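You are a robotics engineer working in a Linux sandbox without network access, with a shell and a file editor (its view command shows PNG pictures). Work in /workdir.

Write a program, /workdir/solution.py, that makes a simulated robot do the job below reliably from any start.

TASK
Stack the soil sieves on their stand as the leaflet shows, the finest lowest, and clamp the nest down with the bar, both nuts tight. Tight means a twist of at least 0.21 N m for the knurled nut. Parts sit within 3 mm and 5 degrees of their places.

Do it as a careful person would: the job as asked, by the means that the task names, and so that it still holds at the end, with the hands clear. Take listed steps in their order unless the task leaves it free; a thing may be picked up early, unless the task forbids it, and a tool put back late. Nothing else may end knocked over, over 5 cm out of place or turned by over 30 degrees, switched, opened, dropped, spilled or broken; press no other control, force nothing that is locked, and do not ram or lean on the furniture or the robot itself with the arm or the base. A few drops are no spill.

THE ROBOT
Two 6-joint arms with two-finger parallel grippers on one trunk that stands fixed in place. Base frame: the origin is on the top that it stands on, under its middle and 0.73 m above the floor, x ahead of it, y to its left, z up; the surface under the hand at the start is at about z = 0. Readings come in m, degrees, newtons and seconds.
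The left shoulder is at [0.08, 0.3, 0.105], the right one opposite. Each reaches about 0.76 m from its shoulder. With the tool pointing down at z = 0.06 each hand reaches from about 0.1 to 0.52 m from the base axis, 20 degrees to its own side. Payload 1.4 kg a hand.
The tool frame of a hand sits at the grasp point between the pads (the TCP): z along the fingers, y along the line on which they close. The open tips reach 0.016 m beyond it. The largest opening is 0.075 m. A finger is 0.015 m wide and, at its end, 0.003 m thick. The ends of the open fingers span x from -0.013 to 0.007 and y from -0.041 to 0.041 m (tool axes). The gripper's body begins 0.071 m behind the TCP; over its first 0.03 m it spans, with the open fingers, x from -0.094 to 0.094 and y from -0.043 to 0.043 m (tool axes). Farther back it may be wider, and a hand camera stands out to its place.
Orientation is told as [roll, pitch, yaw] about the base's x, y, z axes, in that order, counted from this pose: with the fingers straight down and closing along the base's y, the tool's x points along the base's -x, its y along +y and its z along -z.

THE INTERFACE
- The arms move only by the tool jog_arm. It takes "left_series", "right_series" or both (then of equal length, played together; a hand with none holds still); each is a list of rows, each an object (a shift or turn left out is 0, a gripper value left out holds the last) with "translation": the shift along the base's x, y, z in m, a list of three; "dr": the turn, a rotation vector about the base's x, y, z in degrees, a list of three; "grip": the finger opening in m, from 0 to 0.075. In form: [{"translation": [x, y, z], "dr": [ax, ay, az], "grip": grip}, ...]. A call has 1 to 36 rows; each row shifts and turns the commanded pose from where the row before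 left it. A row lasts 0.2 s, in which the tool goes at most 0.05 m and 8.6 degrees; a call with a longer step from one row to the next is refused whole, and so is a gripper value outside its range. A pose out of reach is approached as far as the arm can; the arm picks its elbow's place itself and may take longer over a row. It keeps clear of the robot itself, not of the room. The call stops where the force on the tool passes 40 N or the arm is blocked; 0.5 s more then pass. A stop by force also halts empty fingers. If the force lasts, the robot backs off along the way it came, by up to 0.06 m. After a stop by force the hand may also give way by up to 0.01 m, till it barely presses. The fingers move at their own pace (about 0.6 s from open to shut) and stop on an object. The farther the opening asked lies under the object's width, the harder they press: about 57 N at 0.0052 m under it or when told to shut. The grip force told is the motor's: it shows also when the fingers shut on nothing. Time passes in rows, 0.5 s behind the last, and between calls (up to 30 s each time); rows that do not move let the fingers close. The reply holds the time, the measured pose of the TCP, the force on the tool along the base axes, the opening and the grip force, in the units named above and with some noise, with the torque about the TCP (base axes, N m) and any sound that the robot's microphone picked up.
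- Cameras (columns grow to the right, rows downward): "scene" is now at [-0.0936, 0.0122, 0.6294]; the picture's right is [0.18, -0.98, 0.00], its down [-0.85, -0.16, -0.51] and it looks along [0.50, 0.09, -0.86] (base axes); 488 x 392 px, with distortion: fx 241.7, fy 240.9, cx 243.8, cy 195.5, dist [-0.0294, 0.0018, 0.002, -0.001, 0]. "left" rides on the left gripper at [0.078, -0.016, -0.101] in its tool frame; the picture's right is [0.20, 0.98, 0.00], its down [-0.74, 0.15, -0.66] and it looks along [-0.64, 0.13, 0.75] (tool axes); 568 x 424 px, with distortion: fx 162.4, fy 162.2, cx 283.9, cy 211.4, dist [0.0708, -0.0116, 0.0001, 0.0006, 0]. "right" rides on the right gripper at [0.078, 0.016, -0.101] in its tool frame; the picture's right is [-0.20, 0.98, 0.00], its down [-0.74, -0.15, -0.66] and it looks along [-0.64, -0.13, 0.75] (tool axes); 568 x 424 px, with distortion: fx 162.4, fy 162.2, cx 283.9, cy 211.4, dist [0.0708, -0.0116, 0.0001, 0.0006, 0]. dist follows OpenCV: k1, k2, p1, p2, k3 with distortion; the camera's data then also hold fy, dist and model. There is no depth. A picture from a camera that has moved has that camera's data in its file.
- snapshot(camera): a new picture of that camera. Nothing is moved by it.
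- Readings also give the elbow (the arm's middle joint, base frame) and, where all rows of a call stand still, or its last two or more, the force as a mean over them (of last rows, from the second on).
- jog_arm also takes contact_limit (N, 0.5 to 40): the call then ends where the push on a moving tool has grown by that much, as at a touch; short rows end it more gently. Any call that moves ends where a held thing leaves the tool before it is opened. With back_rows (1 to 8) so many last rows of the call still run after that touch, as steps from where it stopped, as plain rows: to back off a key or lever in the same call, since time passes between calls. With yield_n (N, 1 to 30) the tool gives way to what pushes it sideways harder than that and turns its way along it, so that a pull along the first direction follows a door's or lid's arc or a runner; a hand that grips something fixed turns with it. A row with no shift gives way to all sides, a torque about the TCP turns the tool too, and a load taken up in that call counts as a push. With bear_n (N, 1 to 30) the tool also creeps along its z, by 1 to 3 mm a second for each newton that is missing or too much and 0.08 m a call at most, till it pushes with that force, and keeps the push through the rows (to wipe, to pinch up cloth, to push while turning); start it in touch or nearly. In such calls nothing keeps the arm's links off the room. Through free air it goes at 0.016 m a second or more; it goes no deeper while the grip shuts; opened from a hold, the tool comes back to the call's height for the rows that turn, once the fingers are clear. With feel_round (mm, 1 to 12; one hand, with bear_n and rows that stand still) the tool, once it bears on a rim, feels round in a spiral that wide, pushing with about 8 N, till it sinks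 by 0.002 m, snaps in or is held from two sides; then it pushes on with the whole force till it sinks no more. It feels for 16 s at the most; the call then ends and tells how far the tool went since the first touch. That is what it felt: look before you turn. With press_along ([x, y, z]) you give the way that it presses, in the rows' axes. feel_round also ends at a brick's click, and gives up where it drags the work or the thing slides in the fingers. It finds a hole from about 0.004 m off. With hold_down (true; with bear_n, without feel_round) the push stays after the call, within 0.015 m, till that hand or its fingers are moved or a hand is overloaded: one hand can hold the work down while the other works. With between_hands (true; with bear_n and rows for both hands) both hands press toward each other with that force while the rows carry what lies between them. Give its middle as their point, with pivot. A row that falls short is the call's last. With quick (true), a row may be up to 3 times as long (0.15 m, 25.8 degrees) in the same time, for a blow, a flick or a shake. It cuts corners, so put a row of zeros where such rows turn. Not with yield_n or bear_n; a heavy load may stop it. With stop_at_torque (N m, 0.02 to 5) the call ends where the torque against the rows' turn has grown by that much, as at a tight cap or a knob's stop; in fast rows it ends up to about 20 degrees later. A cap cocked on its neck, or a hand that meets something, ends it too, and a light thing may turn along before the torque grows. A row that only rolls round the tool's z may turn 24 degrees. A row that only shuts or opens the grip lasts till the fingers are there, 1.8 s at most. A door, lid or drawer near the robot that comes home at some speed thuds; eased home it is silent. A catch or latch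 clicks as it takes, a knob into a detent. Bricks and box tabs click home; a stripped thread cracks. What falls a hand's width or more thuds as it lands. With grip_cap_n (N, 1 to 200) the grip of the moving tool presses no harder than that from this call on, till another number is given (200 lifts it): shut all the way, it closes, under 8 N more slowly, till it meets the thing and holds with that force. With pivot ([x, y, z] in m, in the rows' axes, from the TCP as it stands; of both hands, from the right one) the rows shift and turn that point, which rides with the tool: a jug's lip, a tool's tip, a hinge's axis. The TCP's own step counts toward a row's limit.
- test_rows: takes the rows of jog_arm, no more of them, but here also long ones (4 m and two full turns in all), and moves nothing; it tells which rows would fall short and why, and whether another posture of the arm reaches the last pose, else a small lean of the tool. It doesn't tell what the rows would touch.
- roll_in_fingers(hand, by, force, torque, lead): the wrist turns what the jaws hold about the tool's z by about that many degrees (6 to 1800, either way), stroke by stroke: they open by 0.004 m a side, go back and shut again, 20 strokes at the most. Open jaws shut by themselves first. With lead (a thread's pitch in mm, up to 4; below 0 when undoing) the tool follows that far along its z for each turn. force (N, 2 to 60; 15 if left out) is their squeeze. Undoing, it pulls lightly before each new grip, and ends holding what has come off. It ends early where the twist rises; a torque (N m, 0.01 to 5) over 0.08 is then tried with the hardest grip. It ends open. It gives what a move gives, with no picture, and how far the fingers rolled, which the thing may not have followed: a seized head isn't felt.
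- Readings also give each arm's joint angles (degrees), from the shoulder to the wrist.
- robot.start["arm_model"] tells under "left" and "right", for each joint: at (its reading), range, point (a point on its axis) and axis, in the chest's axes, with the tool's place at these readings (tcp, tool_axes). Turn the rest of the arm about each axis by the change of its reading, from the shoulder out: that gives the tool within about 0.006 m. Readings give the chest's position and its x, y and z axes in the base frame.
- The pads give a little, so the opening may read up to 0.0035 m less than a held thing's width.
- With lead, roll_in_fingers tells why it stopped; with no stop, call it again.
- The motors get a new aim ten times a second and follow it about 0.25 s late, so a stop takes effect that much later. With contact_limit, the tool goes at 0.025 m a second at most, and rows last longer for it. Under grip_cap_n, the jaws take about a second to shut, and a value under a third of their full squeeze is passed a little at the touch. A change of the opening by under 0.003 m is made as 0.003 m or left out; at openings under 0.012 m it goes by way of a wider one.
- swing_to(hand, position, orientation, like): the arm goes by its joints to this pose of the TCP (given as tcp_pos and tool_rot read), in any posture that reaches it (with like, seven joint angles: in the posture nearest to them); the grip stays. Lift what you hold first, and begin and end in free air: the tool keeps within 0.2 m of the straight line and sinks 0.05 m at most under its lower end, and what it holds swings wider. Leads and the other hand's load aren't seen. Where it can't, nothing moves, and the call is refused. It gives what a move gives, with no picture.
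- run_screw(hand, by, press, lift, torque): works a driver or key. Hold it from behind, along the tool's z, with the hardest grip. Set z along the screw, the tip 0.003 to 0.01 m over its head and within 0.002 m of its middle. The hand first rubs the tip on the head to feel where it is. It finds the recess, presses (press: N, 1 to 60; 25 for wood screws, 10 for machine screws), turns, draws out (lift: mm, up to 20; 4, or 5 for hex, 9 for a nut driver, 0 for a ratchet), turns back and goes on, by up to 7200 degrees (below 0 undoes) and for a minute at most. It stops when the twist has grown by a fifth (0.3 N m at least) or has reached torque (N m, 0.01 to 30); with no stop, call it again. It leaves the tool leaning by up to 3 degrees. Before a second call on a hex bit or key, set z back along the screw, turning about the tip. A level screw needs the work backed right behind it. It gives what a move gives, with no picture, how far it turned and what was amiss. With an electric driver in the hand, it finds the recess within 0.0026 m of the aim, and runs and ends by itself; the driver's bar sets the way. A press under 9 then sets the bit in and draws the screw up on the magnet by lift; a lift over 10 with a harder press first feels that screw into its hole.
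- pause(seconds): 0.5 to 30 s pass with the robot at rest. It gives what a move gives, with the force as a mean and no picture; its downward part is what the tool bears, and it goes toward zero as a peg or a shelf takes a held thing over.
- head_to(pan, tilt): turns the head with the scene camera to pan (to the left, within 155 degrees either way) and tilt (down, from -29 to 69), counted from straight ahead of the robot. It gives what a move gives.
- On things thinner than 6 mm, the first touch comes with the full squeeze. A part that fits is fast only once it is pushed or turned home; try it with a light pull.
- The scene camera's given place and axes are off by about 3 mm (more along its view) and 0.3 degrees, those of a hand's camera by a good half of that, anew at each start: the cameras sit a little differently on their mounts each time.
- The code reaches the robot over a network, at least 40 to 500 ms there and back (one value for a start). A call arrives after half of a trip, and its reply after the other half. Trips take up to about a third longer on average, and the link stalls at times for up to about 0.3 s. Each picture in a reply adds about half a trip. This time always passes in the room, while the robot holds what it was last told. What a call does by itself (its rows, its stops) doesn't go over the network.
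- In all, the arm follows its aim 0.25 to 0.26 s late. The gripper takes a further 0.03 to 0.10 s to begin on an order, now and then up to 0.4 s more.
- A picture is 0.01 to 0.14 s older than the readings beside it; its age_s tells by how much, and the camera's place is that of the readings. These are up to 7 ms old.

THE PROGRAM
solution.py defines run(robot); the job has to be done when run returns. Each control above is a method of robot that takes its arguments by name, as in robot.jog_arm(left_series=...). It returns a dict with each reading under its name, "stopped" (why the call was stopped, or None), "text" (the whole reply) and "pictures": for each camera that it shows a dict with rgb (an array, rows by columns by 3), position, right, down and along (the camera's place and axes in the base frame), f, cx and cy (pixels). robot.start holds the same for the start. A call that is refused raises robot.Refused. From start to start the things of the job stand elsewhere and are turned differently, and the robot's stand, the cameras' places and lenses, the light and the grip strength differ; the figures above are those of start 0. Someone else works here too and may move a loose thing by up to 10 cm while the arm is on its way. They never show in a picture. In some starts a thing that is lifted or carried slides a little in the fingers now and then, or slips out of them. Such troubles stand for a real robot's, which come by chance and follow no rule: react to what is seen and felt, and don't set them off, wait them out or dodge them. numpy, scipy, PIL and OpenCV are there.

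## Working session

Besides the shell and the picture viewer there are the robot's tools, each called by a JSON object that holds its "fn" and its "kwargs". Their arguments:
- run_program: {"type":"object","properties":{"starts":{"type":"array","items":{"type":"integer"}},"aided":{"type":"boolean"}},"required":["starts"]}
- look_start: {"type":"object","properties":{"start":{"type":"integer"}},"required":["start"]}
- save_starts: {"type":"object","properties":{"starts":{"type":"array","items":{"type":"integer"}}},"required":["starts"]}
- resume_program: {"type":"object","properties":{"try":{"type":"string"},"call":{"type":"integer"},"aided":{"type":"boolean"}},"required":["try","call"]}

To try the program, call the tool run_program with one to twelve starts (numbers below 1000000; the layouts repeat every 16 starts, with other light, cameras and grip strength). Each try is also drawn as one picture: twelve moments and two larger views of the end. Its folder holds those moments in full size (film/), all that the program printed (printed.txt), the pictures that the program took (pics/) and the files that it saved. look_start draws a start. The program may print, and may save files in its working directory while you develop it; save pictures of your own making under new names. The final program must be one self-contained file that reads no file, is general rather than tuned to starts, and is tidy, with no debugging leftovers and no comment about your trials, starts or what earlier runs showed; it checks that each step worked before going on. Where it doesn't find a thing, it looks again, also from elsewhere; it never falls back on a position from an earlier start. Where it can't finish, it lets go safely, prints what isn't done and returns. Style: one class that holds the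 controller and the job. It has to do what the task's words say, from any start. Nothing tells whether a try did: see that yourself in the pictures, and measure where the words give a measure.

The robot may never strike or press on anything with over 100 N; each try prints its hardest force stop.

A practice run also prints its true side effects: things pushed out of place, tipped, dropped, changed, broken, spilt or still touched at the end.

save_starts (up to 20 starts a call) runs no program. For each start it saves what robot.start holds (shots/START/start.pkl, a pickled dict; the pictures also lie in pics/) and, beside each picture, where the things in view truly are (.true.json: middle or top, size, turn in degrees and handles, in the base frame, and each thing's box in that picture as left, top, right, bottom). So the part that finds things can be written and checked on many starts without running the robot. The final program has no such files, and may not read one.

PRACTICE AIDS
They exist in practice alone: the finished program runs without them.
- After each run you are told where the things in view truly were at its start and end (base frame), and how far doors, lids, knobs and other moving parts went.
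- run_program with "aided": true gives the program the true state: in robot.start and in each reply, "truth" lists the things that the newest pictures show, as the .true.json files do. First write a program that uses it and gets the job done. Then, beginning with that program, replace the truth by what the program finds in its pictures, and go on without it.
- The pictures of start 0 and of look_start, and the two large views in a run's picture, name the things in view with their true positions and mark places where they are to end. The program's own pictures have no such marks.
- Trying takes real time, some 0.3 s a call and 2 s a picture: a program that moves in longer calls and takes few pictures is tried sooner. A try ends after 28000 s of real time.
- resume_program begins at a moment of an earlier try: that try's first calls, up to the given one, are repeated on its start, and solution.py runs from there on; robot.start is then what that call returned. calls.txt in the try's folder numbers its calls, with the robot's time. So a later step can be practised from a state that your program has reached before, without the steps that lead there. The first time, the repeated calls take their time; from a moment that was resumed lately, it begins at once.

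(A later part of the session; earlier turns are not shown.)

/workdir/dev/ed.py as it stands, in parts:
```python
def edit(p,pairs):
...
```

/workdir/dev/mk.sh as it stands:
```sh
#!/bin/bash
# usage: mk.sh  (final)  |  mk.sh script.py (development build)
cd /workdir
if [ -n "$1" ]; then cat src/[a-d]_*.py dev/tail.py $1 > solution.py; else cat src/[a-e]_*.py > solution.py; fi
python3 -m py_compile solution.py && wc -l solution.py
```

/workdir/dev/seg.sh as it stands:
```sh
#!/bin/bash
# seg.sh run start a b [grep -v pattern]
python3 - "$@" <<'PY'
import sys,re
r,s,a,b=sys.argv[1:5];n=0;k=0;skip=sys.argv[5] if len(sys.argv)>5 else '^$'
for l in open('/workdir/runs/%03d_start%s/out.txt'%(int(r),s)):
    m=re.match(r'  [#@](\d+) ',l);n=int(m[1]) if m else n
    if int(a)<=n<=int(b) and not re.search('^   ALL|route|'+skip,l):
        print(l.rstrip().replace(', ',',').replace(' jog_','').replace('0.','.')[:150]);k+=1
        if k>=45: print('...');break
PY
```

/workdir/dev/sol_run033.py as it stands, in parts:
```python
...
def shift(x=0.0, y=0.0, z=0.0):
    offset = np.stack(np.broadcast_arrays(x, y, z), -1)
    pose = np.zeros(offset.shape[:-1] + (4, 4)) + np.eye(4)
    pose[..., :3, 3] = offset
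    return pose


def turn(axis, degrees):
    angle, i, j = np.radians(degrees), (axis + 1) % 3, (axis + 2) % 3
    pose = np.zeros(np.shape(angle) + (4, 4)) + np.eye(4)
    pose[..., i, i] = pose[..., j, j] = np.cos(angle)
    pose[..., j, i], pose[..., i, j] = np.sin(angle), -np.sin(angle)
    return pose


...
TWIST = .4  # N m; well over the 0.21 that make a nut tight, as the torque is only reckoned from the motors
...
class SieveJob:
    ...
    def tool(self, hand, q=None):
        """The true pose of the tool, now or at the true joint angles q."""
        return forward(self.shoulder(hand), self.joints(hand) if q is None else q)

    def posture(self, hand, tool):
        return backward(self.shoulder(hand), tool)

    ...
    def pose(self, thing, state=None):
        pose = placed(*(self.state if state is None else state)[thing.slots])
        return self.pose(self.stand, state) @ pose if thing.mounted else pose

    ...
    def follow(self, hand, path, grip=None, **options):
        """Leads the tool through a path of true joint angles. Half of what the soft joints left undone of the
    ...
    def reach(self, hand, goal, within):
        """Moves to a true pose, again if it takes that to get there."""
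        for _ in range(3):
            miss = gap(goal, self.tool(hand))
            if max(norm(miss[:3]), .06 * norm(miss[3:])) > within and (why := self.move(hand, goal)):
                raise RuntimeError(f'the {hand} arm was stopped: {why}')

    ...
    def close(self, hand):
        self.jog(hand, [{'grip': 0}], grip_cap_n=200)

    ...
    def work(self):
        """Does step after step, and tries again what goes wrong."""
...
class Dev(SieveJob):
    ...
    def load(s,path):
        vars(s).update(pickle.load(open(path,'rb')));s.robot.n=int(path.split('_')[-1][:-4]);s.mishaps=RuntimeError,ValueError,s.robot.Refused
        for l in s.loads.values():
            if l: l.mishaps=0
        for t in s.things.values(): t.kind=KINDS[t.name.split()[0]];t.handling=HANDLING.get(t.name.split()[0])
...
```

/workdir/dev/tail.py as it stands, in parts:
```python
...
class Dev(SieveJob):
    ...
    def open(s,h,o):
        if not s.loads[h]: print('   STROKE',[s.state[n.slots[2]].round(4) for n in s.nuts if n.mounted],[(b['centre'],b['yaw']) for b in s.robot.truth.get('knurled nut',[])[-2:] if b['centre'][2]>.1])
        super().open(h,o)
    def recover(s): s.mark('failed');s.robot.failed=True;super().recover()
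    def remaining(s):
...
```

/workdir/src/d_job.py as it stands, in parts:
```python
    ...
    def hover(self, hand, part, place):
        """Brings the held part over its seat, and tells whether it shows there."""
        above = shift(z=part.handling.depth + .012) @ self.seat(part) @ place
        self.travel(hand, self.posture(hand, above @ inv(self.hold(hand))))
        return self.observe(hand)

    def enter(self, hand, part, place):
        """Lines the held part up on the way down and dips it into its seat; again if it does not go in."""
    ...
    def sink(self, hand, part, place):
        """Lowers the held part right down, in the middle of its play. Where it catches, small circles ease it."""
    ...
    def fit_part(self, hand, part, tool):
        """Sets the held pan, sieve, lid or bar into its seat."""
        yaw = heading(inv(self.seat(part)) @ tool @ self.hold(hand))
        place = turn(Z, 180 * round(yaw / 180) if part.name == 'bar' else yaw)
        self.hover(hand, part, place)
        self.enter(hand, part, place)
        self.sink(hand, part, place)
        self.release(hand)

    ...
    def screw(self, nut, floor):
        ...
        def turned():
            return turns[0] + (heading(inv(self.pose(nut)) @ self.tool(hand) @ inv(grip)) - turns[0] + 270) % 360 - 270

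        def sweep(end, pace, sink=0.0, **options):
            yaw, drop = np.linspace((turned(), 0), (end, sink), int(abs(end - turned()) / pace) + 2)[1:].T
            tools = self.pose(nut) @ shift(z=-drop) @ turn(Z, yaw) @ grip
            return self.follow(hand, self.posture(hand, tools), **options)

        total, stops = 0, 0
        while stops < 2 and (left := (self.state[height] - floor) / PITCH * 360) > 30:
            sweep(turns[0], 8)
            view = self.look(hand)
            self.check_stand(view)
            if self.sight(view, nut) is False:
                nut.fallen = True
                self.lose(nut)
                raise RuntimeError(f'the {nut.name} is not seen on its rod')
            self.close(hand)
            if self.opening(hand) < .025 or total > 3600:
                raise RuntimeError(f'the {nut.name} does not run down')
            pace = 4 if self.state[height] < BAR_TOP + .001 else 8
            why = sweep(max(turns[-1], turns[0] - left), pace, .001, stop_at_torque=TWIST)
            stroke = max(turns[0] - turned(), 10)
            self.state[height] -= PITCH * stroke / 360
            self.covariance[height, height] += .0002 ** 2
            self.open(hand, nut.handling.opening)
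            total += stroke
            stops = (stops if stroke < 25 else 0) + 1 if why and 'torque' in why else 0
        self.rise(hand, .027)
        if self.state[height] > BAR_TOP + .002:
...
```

View /workdir/dev/sheet.png

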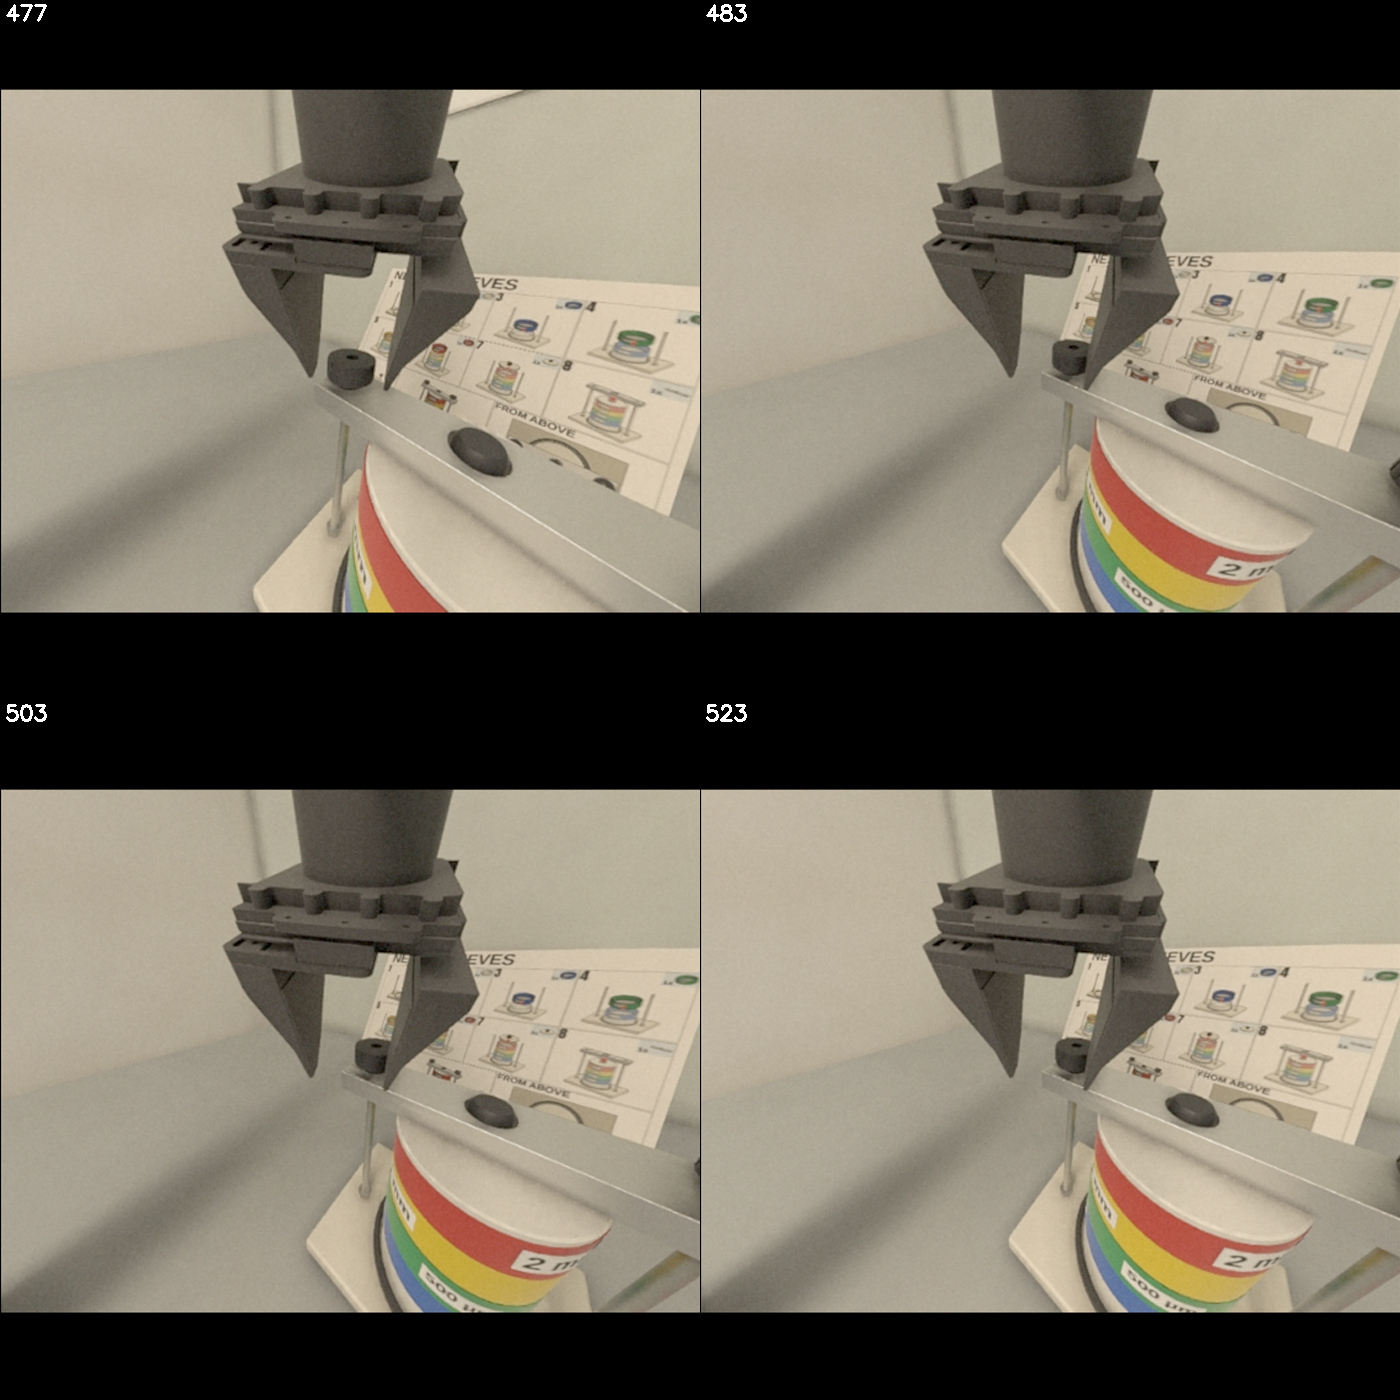

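```bash
cd /workdir && dev/seg.sh 33 81 92 132 'sight (stand|lid|bar|leaf|pack|nut|red|yel)|watch' | cut -c1-150; echo; dev/seg.sh 33 78 176 196 'sight (stand|bar|leaf|pack|nut)' | cut -c1-150
```

```text
  @92 r sight green True sc .66 ev 236 su .8 d [ .8  .1  .3  .1 -.  -.1] [.2479,-.5185,.0,.0]
  #93 r 1 t204.5 [.2678,-.4744,.0295] F [.3,-1.9,.6] T [.09,.04,.01] w .003 53.0   {'grip_cap_n': 200}
  #94 r 7 t206.6 [.2693,-.475,.0682] F [.1,.3,-3.9] T [.01,-.09,-.02] w .003 53.0
  #96 r 31 t215.3 [.3383,-.088,.1189] F [.1,.3,.0] T [-.05,.02,-.02] w .003 52.5
  #98 r 4 t217.7 [.3378,-.0879,.1127] F [2.2,2.1,.0] T [-.05,.03,-.04] w .003 53.3
   MISS at 15: [-.  -2.4 13.7 -.4 -.2  .1]
  #100 r 3 t219.9 [.3368,-.0865,.1097] F [1.3,.4,.7] T [-.03,.03,.02] w .003 53.3
   MISS at 11: [-1.  -.7 1.6  .1 -.   .3]
  #102 r 9 t223.4 [.3382,-.0853,.1038] F [-.6,-.5,1.4] T [-.06,.04,.02] w .003 53.3
   MISS at 3: [ .7  .5  5.   .2 -.2  .2]
  #104 r 7 t226.5 [.3388,-.0855,.1122] F [-1.1,-.2,-2.1] T [-.01,-.04,.0] w .003 53.0
   MISS at 15: [ 1.1  .3 13.2  .2 -.2  .2]
  #106 r 3 t228.8 [.3381,-.0846,.1116] F [-.1,.7,-.4] T [.01,.01,.03] w .003 52.8
   MISS at 11: [ .7  .8 12.5  .1 -.1  .2]
  #108 r 11 t232.5 [.3363,-.0857,.1054] F [1.9,.9,7.7] T [-.25,-.07,-.02] w .003 53.2
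   MISS at 3: [-1.  -.7  6.3  .1  .1 -.3]
  #110 r 6 t235.4 [.3372,-.0846,.113] F [.4,-.4,-.4] T [-.01,.0,.02] w .003 52.9
   MISS at 15: [-.1  .3 13.7  .2  .1 -.3]
  #112 r 3 t237.6 [.3365,-.0846,.11] F [-1.3,-1.4,-.1] T [.01,.04,-.02] w .003 53.3
   MISS at 11: [-.9  .2 1.4 -.   .4 -.1]
  #114 r 9 t241.0 [.3363,-.0848,.1052] F [1.3,.7,8.3] T [-.05,.01,-.05] w .003 52.9
   MISS at 3: [-1.   .3  5.9  .   .4 -. ]
  #116 r 6 t243.9 [.3376,-.0847,.1101] F [-.3,.0,-2.7] T [.03,.07,-.04] w .003 53.3
   MISS at 15: [-.1  .3 1.7  .   .2 -.1]
  #118 r 2 t245.9 [.3374,-.085,.1096] F [2.3,.5,.6] T [-.01,.02,-.01] w .003 53.4
   MISS at 11: [-.4  .2 1.1  .   .3 -. ]
  #120 r 9 t249.3 [.3363,-.0843,.1053] F [2.8,1.0,5.5] T [-.08,.06,.01] w .003 52.7
   MISS at 3: [-.7  .8  6.4  .2 -.3 -. ]
Could not fit the green yet: the green does not go into its seat.
== MARK failed 121 real 519 []
  #122 r 6 t252.6 [.3374,-.0833,.1392] F [-2.0,-1.4,-2.9] T [.04,.02,.06] w .003 53.5   {'contact_limit': 15}
  #125 r 3 t255.7 [.3364,-.0862,.1186] F [1.7,1.1,-.4] T [-.03,.05,-.03] w .003 52.8
  #127 r 4 t258.1 [.3375,-.0863,.114] F [-.9,.3,.7] T [.0,.04,-.01] w .003 52.5
   MISS at 15: [-.5 -.7 15.  -.1 -.2 -.1]
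  #129 r 3 t26.3 [.3382,-.0853,.1104] F [-.6,.6,.9] T [-.04,.06,-.01] w .003 53.1
   MISS at 11: [ .4  .2 11.4 -.1 -.2 -.1]
  #131 r 10 t264.0 [.3396,-.0861,.1024] F [.3,1.2,.5] T [-.06,.05,-.06] w .003 53.5
   MISS at 3: [ 1.7 -.5  3.2  .  -.   .2]

  #176 r 1 t343.2 [.1229,.0031,.0468] F [1.3,.4,6.0] T [-.24,.25,.08] w .021 56.4   {'grip_cap_n': 200}
  #177 r 7 t345.3 [.1236,.0022,.0841] F [-.7,-.1,-2.5] T [.03,.04,.01] w .0206 56.1
  @178 r watch lid True sc .75 ev 142 su .7 d [ .6  .3 -.3 -.3 -.  -.3] [ 8.9  .  27. ] lean .4
  #179 r 16 t349.3 [.2777,.0109,.2118] F [.5,1.1,.7] T [.07,-.05,.01] w .0 43.5 stopped in row 8 (right hand): the held thing left the tool; the comma
Could not fit the lid yet: the right arm was stopped: stopped in row 8 (right hand): the held thing left the tool; the commanded pose is now the measu
== MARK failed 179 real 660 []
  #181 r 13 t353.4 [.2934,-.2973,.4771] F [-.4,-1.0,2.0] T [.0,.09,.05] w .0 43.3
  #184 l 17 t359.6 [.1715,.0372,.0875] F [-1.6,1.7,.6] T [.02,-.03,-.03] w .0266 .1
  @185 l sight lid True sc .85 ev 102 su .0 d [ .1  .2  .  -1.6  .2  .4] [.2546,.0057,.0001,.0,-.8064,-1.3896]
  seek @185 lid True ['.86','.85']
  #186 l 17 t364.8 [.2826,.2931,.4397] F [-.3,-1.0,2.2] T [-.04,-.05,.03] w .0266 .1
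CHOOSE lid 0 4.00 right ('tilt 28',array([-.005 , .    , .0295])) .8s
  #187 r 19 t37.4 [.2379,.0242,.0868] F [-.3,.0,2.7] T [-.07,.01,-.02] w .0441 .1
  @188 r sight lid True sc .89 ev 153 su 3.8 d [ 2.8 -.9  .3  .   .6  1.5] [.2529,.0072,-.0003,.0,.0589,-.4606]
  #189 r 3 t372.6 [.2361,.0267,.0746] F [-1.2,.5,1.6] T [-.02,.06,-.07] w .0441 .1
  @190 r sight lid True sc .91 ev 153 su 3.3 d [-1.5  .3  .2 -.1  .1  .4] [.2537,.0069,-.0002,.0,.2873,-.3643]
  #191 r 11 t375.9 [.2365,.0252,.0455] F [-2.0,-1.7,2.2] T [-.05,-.01,-.02] w .0441 .1   {'contact_limit': 20}
  @192 r sight lid True sc .81 ev 152 su .6 d [-.2  .4  .1 -.1  .1  .3] [.2537,.0068,-.0002,.0,.3849,-.2993]
  #193 r 1 t377.6 [.2358,.0263,.0458] F [.4,.2,3.3] T [-.04,.13,.0] w .021 56.0   {'grip_cap_n': 200}
  #194 r 7 t379.7 [.2356,.0252,.0829] F [1.1,1.8,-1.8] T [.02,.0,.01] w .021 55.8
  @195 r watch lid True sc .81 ev 143 su .2 d [ .1  .1 -.4  .3 -.  -.1] [ 8.6  .3 27.8] lean .1
  #196 r 14 t384.6 [.3213,-.1119,.2149] F [2.3,1.9,1.8] T [-.03,-.02,.0] w .0206 56.3
```

```bash
cd /workdir && grep "SEAT blue" runs/033_start81/out.txt; dev/seg.sh 33 79 106 130 'sight (stand|bar|leaf|pack|nut|lid|red)' | cut -c1-150; grep -c "MISS at 15" runs/03[23]*/out.txt | sed 's/.*start//' | tr '\n' ' '; grep MARK runs/033_start79/out.txt | cut -c1-50 | tr '\n' ';'; grep -A1 "MARK" runs/033_start79/out.txt | grep -o ' t[0-9.]* ' | tr '\n' ' '
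```

```text
   SEAT blue [ 0.2 -1.4  0.1] 0.3
  #106 r 15 t259.2 [.2921,-.303,.4696] F [-.6,.5,-1.8] T [-.05,-.04,.02] w .0266 .1
  @107 s sight yellow True sc .68 ev 105 su .1 d [-.1 -.1 -.  -.1 -.   . ] [.3486,.088,.0,.0]
CHOOSE yellow 0 4.00 right ('tilt 28',array([-.005 , .0488, .031 ])) 1.5s
  #108 r 20 t266.6 [.2994,.12,.0836] F [-.6,-.4,.9] T [-.03,.01,.03] w .0266 .1
  #109 r 2 t267.9 [.2993,.1207,.0819] F [-.1,-.2,.7] T [.01,.03,.0] w .0266 .0
  @110 r sight yellow True sc .71 ev 286 su .7 d [ .2 -.3 -.2 -.1 -.1 -.3] [.3486,.088,.0,.0]
  #111 r 3 t27.5 [.2987,.1216,.0679] F [-.1,.1,1.8] T [-.06,.03,.03] w .0266 .0
  @112 r sight yellow True sc .65 ev 294 su 1.2 d [ .8  .2 -.3 -.2 -.1 -.2] [.3486,.088,.0,.0]
  #113 r 10 t274.3 [.2965,.1219,.0403] F [-1.7,-2.2,.2] T [.01,.04,.04] w .0266 .1   {'contact_limit': 20}
  @114 r sight yellow True sc .60 ev 274 su 1.7 d [ 1.   .1 -.4 -.  -.1 -.2] [.3485,.088,.0,.0]
  #115 r 1 t276.5 [.2968,.1212,.0386] F [1.2,3.0,1.1] T [-.24,-.14,-.04] w .0053 55.0   {'grip_cap_n': 200}
   STROKE [] []
  #116 r 4 t278.2 [.2977,.1217,.0399] F [-1.9,-3.8,.0] T [.01,-.04,.0] w .0058 6.1   {'grip_cap_n': 4}
  #117 r 1 t279.6 [.297,.1216,.0392] F [1.4,2.3,-.2] T [-.04,.01,-.02] w .026 .1
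Could not fit the yellow yet: the fingers did not close cleanly on the yellow.
== MARK failed 117 real 517 []
  #118 r 6 t282.1 [.2979,.1212,.0709] F [.6,-.4,-2.0] T [.04,.01,-.02] w .026 .0   {'contact_limit': 15}
  @119 s sight yellow False sc .37 ev 14 su .0 d [-.  -.1 -.  -.   .  -. ] [.3485,.088,.0,.0]
  seek @119 yellow False []
  #120 r 22 t288.8 [.2916,-.3037,.4677] F [.1,.9,2.0] T [-.01,.04,-.01] w .026 .2
  @121 s sight yellow True sc .65 ev 106 su .5 d [-.5 -.1 -.1 -.1  .1 -.1] [.3486,.088,.0,.0]
CHOOSE yellow 0 4.00 right ('tilt 28',array([-.005 , .0488, .031 ])) 3.4s
  #122 r 21 t296.6 [.2964,.1214,.0832] F [-.2,.0,1.5] T [-.04,.0,.07] w .026 .0
  #123 r 2 t297.9 [.2971,.1211,.0806] F [.5,2.1,.1] T [-.08,.02,.05] w .026 .0
  @124 r sight yellow True sc .70 ev 281 su 2.0 d [-.7  1.1  .9 -.1 -.  -.1] [.3487,.0881,.0,.0]
  #125 r 3 t30.4 [.2977,.1225,.0699] F [-.9,-.3,1.5] T [-.02,.01,.0] w .026 .2
  @126 r sight yellow True sc .64 ev 290 su 1.6 d [-.9 -.3  .6  .  -.1 -.1] [.3487,.0882,.0,.0]
  #127 r 11 t304.4 [.2969,.1217,.0412] F [1.1,.5,.7] T [-.02,.04,.02] w .026 .0   {'contact_limit': 20}
  @128 r sight yellow True sc .62 ev 276 su 1.5 d [ 1.   .5  .6 -.  -.  -.2] [.3487,.0882,.0,.0]
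  #129 r 1 t306.6 [.2973,.122,.0407] F [-1.2,-1.8,.3] T [.02,-.02,.03] w .0029 54.5   {'grip_cap_n': 200}
  #130 r 7 t309.0 [.2972,.1219,.078] F [.6,.7,-2.9] T [.06,.02,.06] w .0029 55.3
64/out.txt:5 65/out.txt:6 66/out.txt:5 67/out.txt:5 68/out.txt:5 69/out.txt:5 70/out.txt:5 71/out.txt:5 72/out.txt:6 73/out.txt:5 74/out.txt:6 75/out.txt:5 76/out.txt:5 77/out.txt:5 78/out.txt:5 79/out.txt:5 80/out.txt:5 81/out.txt:9 82/out.txt:5 83/out.txt:5 84/out.txt:5 85/out.txt:5 86/out.txt:5 87/out.txt:5 == MARK next find the parts 0 real 0 [];== MARK next fit the pan 26 real 319 [];== MARK next fit the blue 50 real 368 [];== MARK next fit the green 76 real 428 [];== MARK next fit the yellow 105 real 494 [];== MARK failed 117 real 517 [];== MARK next fit the red 145 real 582 [];== MARK next fit the lid 171 real 650 [];== MARK next fit the bar 202 real 726 [];== MARK next put on nut 1 233 real 788 [];== MARK next run down nut 1 259 real 865 [];== MARK next put on nut 2 356 real 1278 [];== MARK next run down nut 2 400 real 1429 [];== MARK next tighten nut 1 547 real 2146 [];== MARK next tighten nut 2 580 real 2347 [];== MARK next end 599 real 2413 []; t282.1  
```

```bash
cd /workdir && cat > /tmp/e2.py <<'E'
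exec(open('/workdir/dev/ed.py').read())
edit('src/d_job.py',[
("""        self.hover(hand, part, place)
        self.enter(hand, part, place)
        self.sink(hand, part, place)
""","""        entry = place
        if part in self.stack[1:-1]:
            below = self.stack[self.stack.index(part) - 1]
            entry = shift(*self.state[below.slots[:2]]) @ place
        self.hover(hand, part, entry)
        self.enter(hand, part, entry)
        self.sink(hand, part, place)
"""),
(("        def sweep(end, pace, sink=0.0","        total, stops"),'''        def sweep(end, pace, rises, **options):
            shares = np.linspace(0, 1, int(abs(end - turned()) / pace) + 2)[1:]
            rise = np.interp(shares, np.linspace(0, 1, len(rises)), rises)
            tools = self.pose(nut) @ shift(z=rise) @ turn(Z, turned() + shares * (end - turned())) @ grip
            return self.follow(hand, self.posture(hand, tools), **options)

'''),
("            sweep(turns[0], 8)\n","            sweep(turns[0], 8, [.007] * 6 + [0])  # raised, so that the open fingertips clear the bar\n            self.reach(hand, self.pose(nut) @ turn(Z, turned()) @ grip, .005)\n"),
("pace, .001, stop_at_torque=TWIST)","pace, [0, -.001], stop_at_torque=TWIST)"),
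])
edit('dev/tail.py',[("    def recover(s):","""    def close(s,h):
        for n in s.nuts:
            if n.mounted and norm((d:=(inv(s.pose(n))@s.tool(h))[:3,3])[:2])<.03: print('   CLOSE',n.name,(np.r_[d[:2]+.005*(lambda v:v/norm(v))((inv(s.pose(n))@s.tool(h))[:2,2]),d[2]-.0195]*1e3).round(1))
        super().close(h)
    def recover(s):""")])
E
python3 /tmp/e2.py; python3 - <<'E'
from types import SimpleNamespace as R
import numpy as np
a=R(name='a',slots=np.arange(3));b=R(name='b',slots=np.arange(3));print([a,b].index(b), b in [a,b][:1])
E
cat dev/s2.py; ls runs/033_start77/ck_*
```

```text
1 False
def dump(j,part,tilt,height,xy=None):
    j.park_both()
    if part in j.nuts: j.choose_rod(part)
    _,hand,grip=j.choose(part);j.take(hand,part,grip);T=j.tool(hand)
    x,y=xy or T[:2,3]
    q=j.posture(hand,shift(x,y,height)@pointing(np.arange(0,360,10),tilt));q=q[np.argmax(np.minimum(j.leeway(hand,q),20)-abs(q[:,5])/50)]
    j.travel(hand,q);j.jog(hand,[{'grip':.06},{},{},{},{}]);j.jog(hand,[{'grip':0}]);j.recover()
def script(j,p):
    j.load('/workdir/runs/027_start33/ck_220.pkl');j.now=p.start
    dump(j,j.nuts[0],-26,.04)
    j.until='run down nut 1';j.work()
runs/033_start77/ck_0.pkl
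runs/033_start77/ck_107.pkl
runs/033_start77/ck_111.pkl
runs/033_start77/ck_116.pkl
runs/033_start77/ck_142.pkl
runs/033_start77/ck_168.pkl
runs/033_start77/ck_194.pkl
runs/033_start77/ck_224.pkl
runs/033_start77/ck_250.pkl
runs/033_start77/ck_26.pkl
runs/033_start77/ck_347.pkl
runs/033_start77/ck_372.pkl
runs/033_start77/ck_484.pkl
runs/033_start77/ck_50.pkl
runs/033_start77/ck_504.pkl
runs/033_start77/ck_524.pkl
runs/033_start77/ck_548.pkl
runs/033_start77/ck_574.pkl
runs/033_start77/ck_595.pkl
runs/033_start77/ck_81.pkl
```

```bash
cd /workdir && cat > dev/s4.py <<'E'
def script(j,p):
    j.load('/workdir/runs/033_start77/ck_372.pkl');j.now=p.start;j.work()
E
dev/mk.sh dev/s4.py; sed -n 372,375p runs/033_start77/calls.txt | cut -c1-150
```

```text
1681 solution.py
372 670.5 s snapshot
373 675.9 s jog_arm
374 678.9 s jog_arm
375 679.0 s snapshot
```

{"fn": "resume_program", "kwargs": {"try": "033_start77", "call": 372}}

```text
start 77: the program ran to its end; ended at 1033 s after 182 calls; force stops 0; side effects: none; picture: runs/034_start77/film.png
truly, at the start (base frame, m): sieve stand middle [0.315, 0.048, 0.096], turned 87.0 degrees; sieve pan middle [0.426, -0.147, 0.015], turned 90.0 degrees; blue sieve middle [0.341, 0.431, 0.018], turned 95.0 degrees; green sieve middle [0.273, -0.333, 0.018], turned 13.0 degrees; yellow sieve middle [0.422, 0.228, 0.018], turned -87.0 degrees; red sieve middle [0.272, -0.161, 0.018], turned 112.0 degrees; sieve lid middle [0.249, 0.258, 0.017], turned -125.0 degrees; clamp bar middle [0.533, 0.461, 0.008], turned -176.0 degrees; knurled nut middle [0.386, -0.274, 0.01], turned -84.0 degrees; knurled nut middle [0.405, -0.396, 0.01], turned -21.0 degrees; soil bag packet middle [0.64, -0.4, 0.025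], turned -86.0 degrees; sieve leaflet middle [0.621, 0.076, 0.133], turned -91.0 degrees
truly, at the end (base frame, m): sieve stand middle [0.315, 0.048, 0.096], turned 87.0 degrees; sieve pan middle [0.314, 0.047, 0.032], turned 145.0 degrees; blue sieve middle [0.314, 0.048, 0.058], turned 3.0 degrees; green sieve middle [0.314, 0.048, 0.086], turned 100.0 degrees; yellow sieve middle [0.315, 0.048, 0.114], turned -137.0 degrees; red sieve middle [0.314, 0.048, 0.142], turned 134.0 degrees; sieve lid middle [0.315, 0.047, 0.169], turned -175.0 degrees; clamp bar middle [0.314, 0.048, 0.171], turned 87.0 degrees; knurled nut middle [0.311, -0.03, 0.19], turned 14.0 degrees; knurled nut middle [0.319, 0.126, 0.189], turned -112.0 degrees
real 850 s, 554 calls
```

```bash
cd /workdir && python3 dev/brief.py 34; grep CLOSE runs/034_start77/out.txt | cut -c13- | tr '\n' ' '; grep -B1 -A1 "stop_at_torque" runs/034_start77/out.txt | grep stop_at | tail -12 | cut -c1-170
```

```text
## start77  strokes 26
 2 [-0.3 -0.4 -0. ]  2 [-0.1 -0.2  0.2]  2 [ 0.2  0.4 -0.2]  2 [0.7 0.1 0. ]  2 [ 0.7  0.5 -0.3]  2 [ 0.8  0.2 -0.3]  2 [ 2.2  1.6 -0.1]  2 [ 0.9  1.1 -1.2]  2 [ 0.4 -0.1 -0.5]  2 [0.5 0.5 0.1]  2 [ 0.6  0.8 -0.1]  2 [1.2 0.3 0.3]  2 [ 0.2  0.9 -0.3]  2 [ 0.7  1.1 -0.4]  2 [0.8 0.9 0. ]  2 [-0.1 -0.5  0.1]  2 [-0.2  0.5 -0. ]  2 [-0.3  0.8 -0.5]  2 [ 0.7  0.1 -0.3]  2 [ 0.9  0.3 -0.1]  2 [-0.9  1.1  0.2]  1 [-0.1 -0.5  0.7]  1 [-0.2 -0.3 -0.2]  1 [ 0.7 -0.6 -0.1]  2 [-0.4 -0.6 -0.2]  2 [ 0.3  0.  -0.1]   #467 jog_ l 16 t859.0 [0.3158, 0.1287, 0.2028] F [-3.1, 0.6, -2.7] T [-0.15, -0.08, 0.07] w 0.0302 54.7   {'stop_at_torque': 0.4}
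  #473 jog_ l 31 t874.2 [0.3169, 0.1294, 0.2021] F [-2.3, -0.8, -0.1] T [0.44, 0.29, 0.01] w 0.0302 54.5   {'stop_at_torque': 0.4}
  #479 jog_ l 32 t889.3 [0.3166, 0.1299, 0.2018] F [-4.2, -0.1, -3.1] T [-0.09, -0.06, 0.12] w 0.0302 54.9   {'stop_at_torque': 0.4}
  #485 jog_ l 31 t904.4 [0.3163, 0.1296, 0.201] F [-2.3, 0.2, -1.4] T [0.01, 0.32, 0.1] w 0.0302 54.7   {'stop_at_torque': 0.4}
  #491 jog_ l 31 t923.1 [0.3164, 0.1292, 0.2008] F [-3.6, 0.2, -2.9] T [-0.04, -0.2, 0.2] w 0.0302 54.7   {'stop_at_torque': 0.4}
  #497 jog_ l 32 t932.9 [0.3165, 0.1202, 0.1988] F [-0.9, -0.8, -1.7] T [0.55, 0.19, 0.15] w 0.0302 55.2 stopped in row 4 (left hand): the torque grew by the amount asked
  #503 jog_ l 31 t939.4 [0.3143, 0.1184, 0.199] F [-1.8, 1.3, 0.8] T [0.11, -0.11, -0.03] w 0.0302 55.2 stopped in row 3 (left hand): the torque grew by the amount asked;
  #518 jog_ r 33 t969.4 [0.3061, -0.0293, 0.1981] F [-0.3, -3.3, -0.3] T [0.03, -0.11, 0.19] w 0.0302 54.9   {'stop_at_torque': 0.4}
  #524 jog_ r 33 t986.5 [0.3057, -0.0303, 0.1986] F [1.4, 3.6, 4.9] T [-0.33, 0.28, -0.02] w 0.0302 54.5 stopped in row 31 (right hand): the torque grew by the amount ask
  #530 jog_ r 33 t995.9 [0.3117, -0.0355, 0.203] F [-4.0, -1.8, 0.9] T [0.12, -0.09, -0.08] w 0.0306 54.7 stopped in row 3 (right hand): the torque grew by the amount ask
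  #544 jog_ l 32 t1019.1 [0.3158, 0.1187, 0.1988] F [-3.3, 3.6, 0.6] T [-0.43, -0.39, -0.11] w 0.0302 54.7 stopped in row 3 (left hand): the torque grew by the amount ask
  #550 jog_ l 32 t1025.7 [0.3155, 0.1188, 0.1984] F [-2.9, 3.7, -0.8] T [-0.37, -0.26, -0.05] w 0.0302 53.5 stopped in row 3 (left hand): the torque grew by the amount as
```

```bash
cd /workdir && cat dev/s3.py; cat dev/drops.py; python3 dev/drops.py 31 | cut -c1-200
```

```text
def chaos(j,p,rate,seed):
    rng=np.random.default_rng(seed);jog=j.jog;count=Counter()
    def wild(hand,rows,**k):
        load=j.loads[hand]
        if load and sys._getframe(2).f_code.co_name=='travel' and sys._getframe(3).f_code.co_name=='hover' and len(rows)>8 and count[load.thing.name]<1 and rng.random()<rate:
            count[load.thing.name]+=1;i=int(rng.integers(0,len(rows)-2));w=j.opening(hand)
            print('DROP',load.thing.name,'row',i,'of',len(rows))
            rows=[dict(r) for r in rows];rows[i]['grip']=min(w+.012,.075);rows=rows[:i+3];jog(hand,rows,**k);print('   dropped near',j.tool(hand)[:3,3])
            jog(hand,[{'grip':0}]);return 'the held thing left the tool'
        return jog(hand,rows,**k)
    j.jog=wild
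    mark=j.mark
    def mk(tag):
        del j.jog,j.mark;mark(tag);j.jog=wild;j.mark=mk
    j.mark=mk
def script(j,p):
    j.__init__(p);chaos(j,p,.6,int(abs(p.start['left_tcp_pos'][0]*1e4+p.start['right_tcp_pos'][2]*1e6)))
    j.until='run down nut 1';j.work()
# drops.py run : what became of each dropped part
import sys,re,glob
for d in sorted(glob.glob('/workdir/runs/%03d_start*'%int(sys.argv[1]))):
    print('####',d[14:]);cur=None
    for l in open(d+'/out.txt'):
        l=l.rstrip()
        if l.startswith('DROP'): cur=l.split()[1];print(l,end=' ');first=True
        elif 'dropped near' in l: print(l.strip()[13:],end=' ')
        elif l.startswith('   ALL') and cur and first:
            first=False;A=eval(l[6:]);key={'pan':'sieve ','lid':'sieve ','bar':'clamp','nut':'knurl'}.get(cur,cur[:3])
            print('->',[(c,t) for n,c,t in A if n.startswith(key) and c[2]!=.096])
        elif 'Could not' in l and 'left the tool' not in l: print('    !',l[10:110])
        elif 'MARK next' in l and cur: print('    done',l.split()[-0:][3:7] and re.sub(r' real.*','',l[13:]));cur=None
        elif re.search('Not done|Traceback|Error',l): print(l[:150])
#### 031_start48
DROP pan row 1 of 16 [ 0.3126 -0.1045  0.118 ] -> [([0.404, -0.15, 0.015], 0), ([0.156, 0.194, 0.017], 0)]
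    ! fit the pan yet: the pan was not where it had been.
    done fit the blue 90
DROP blue row 29 of 33 [0.3384 0.0426 0.0922] -> [([0.304, 0.005, 0.064], 1)]
    ! fit the blue yet: the blue is not seen in the fingers.
    ! fit the blue yet: the blue is not seen in the fingers.
    done fit the green 156
DROP green row 5 of 24 [ 0.3362 -0.1006  0.1189] -> [([0.352, -0.218, 0.018], 0)]
    done fit the yellow 206
DROP yellow row 13 of 16 [0.3412 0.0352 0.1485] -> [([0.384, 0.069, 0.118], 20)]
    ! fit the yellow yet: the yellow is not seen in the fingers.
    ! fit the yellow yet: the yellow is not seen in the fingers.
    ! fit the yellow yet: the yellow is not seen in the fingers.
    ! fit the yellow yet: the yellow is not seen in the fingers.
    ! fit the yellow yet: the yellow is not seen in the fingers.
    ! fit the yellow yet: the yellow is not seen in the fingers.
    ! fit the yellow yet: the yellow did not stay where it was put.
    ! fit the yellow yet: the yellow is not to be found.
    ! fit the yellow yet: the yellow was not where it had been.
Not done: fit the yellow, fit the red, fit the lid, fit the bar, put on nut 1, run down nut 1, put on nut 2, run down nut 2, tighten nut 1, tighten nu
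#### 031_start49
DROP pan row 10 of 26 [ 0.3172 -0.2297  0.103 ] -> [([0.385, -0.281, 0.015], 0), ([0.124, -0.074, 0.017], 0)]
    done fit the blue 79
DROP yellow row 0 of 15 [0.4803 0.0726 0.124 ] -> [([0.474, 0.178, 0.018], 0)]
    done fit the red 185
DROP lid row 2 of 16 [ 0.2419 -0.08    0.1588] -> [([0.385, -0.079, 0.033], 0), ([0.189, -0.068, 0.017], 0)]
    ! fit the lid yet: the right arm was stopped: row 13 (row 13: the arm can't take that pose from this p
    done fit the bar 262
DROP bar row 21 of 27 [ 0.3633 -0.0901  0.2255] -> [([0.294, -0.126, 0.008], 0)]
    ! fit the bar yet: the fingers met something over the bar.
    ! fit the bar yet: the bar is out of reach.
    ! fit the bar yet: the bar is out of reach.
    ! fit the bar yet: the bar is out of reach.
    ! fit the bar yet: the bar is out of reach.
    ! fit the bar yet: the bar is out of reach.
    ! fit the bar yet: the bar is out of reach.
    ! fit the bar yet: the bar is out of reach.
    ! fit the bar yet: the bar is out of reach.
Not done: fit the bar, put on nut 1, run down nut 1, put on nut 2, run down nut 2, tighten nut 1, tighten nut 2
#### 031_start53
DROP blue row 7 of 18 [0.315  0.2315 0.1099] -> [([0.333, 0.272, 0.03], 18)]
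    done fit the green 104
DROP green row 9 of 17 [ 0.2808 -0.065   0.1685] -> [([0.306, -0.079, 0.027], 12)]
    done fit the yellow 154
DROP red row 0 of 13 [ 0.2481 -0.0695  0.1412] -> [([0.168, -0.136, 0.018], 0)]
    done fit the lid 238
DROP lid row 14 of 17 [0.2916 0.0451 0.2007] -> [([0.297, 0.039, 0.033], 0), ([0.415, 0.27, 0.017], 180)]
    ! fit the lid yet: the lid was not where it had been.
    ! fit the lid yet: the lid is not to be found.
    ! fit the lid yet: the lid is not to be found.
    ! fit the lid yet: the lid was not where it had been.
    ! fit the lid yet: the lid was not where it had been.
    ! fit the lid yet: the lid was not where it had been.
    ! fit the lid yet: the lid was not where it had been.
    ! fit the lid yet: the lid is not to be found.
    ! fit the lid yet: the lid is not to be found.
Not done: fit the lid, fit the bar, put on nut 1, run down nut 1, put on nut 2, run down nut 2, tighten nut 1, tighten nut 2
#### 031_start59
DROP lid row 10 of 14 [ 0.3498 -0.0353  0.2053] -> [([0.35, -0.032, 0.033], 0), ([-0.01, -0.128, 0.017], 0)]
    done fit the bar 205
DROP bar row 10 of 21 [0.4466 0.0798 0.2129] -> [([0.48, 0.134, 0.008], 0)]
    done put on nut 1 268
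    ! put on nut 1 yet: the nut 1 was not where it had been.
    ! put on nut 1 yet: the nut 1 was not where it had been.
```

```bash
cd /workdir && sed -i 's/chaos(j,p,.6,/chaos(j,p,.45,/' dev/s3.py && dev/mk.sh dev/s3.py
```

```text
1697 solution.py
```

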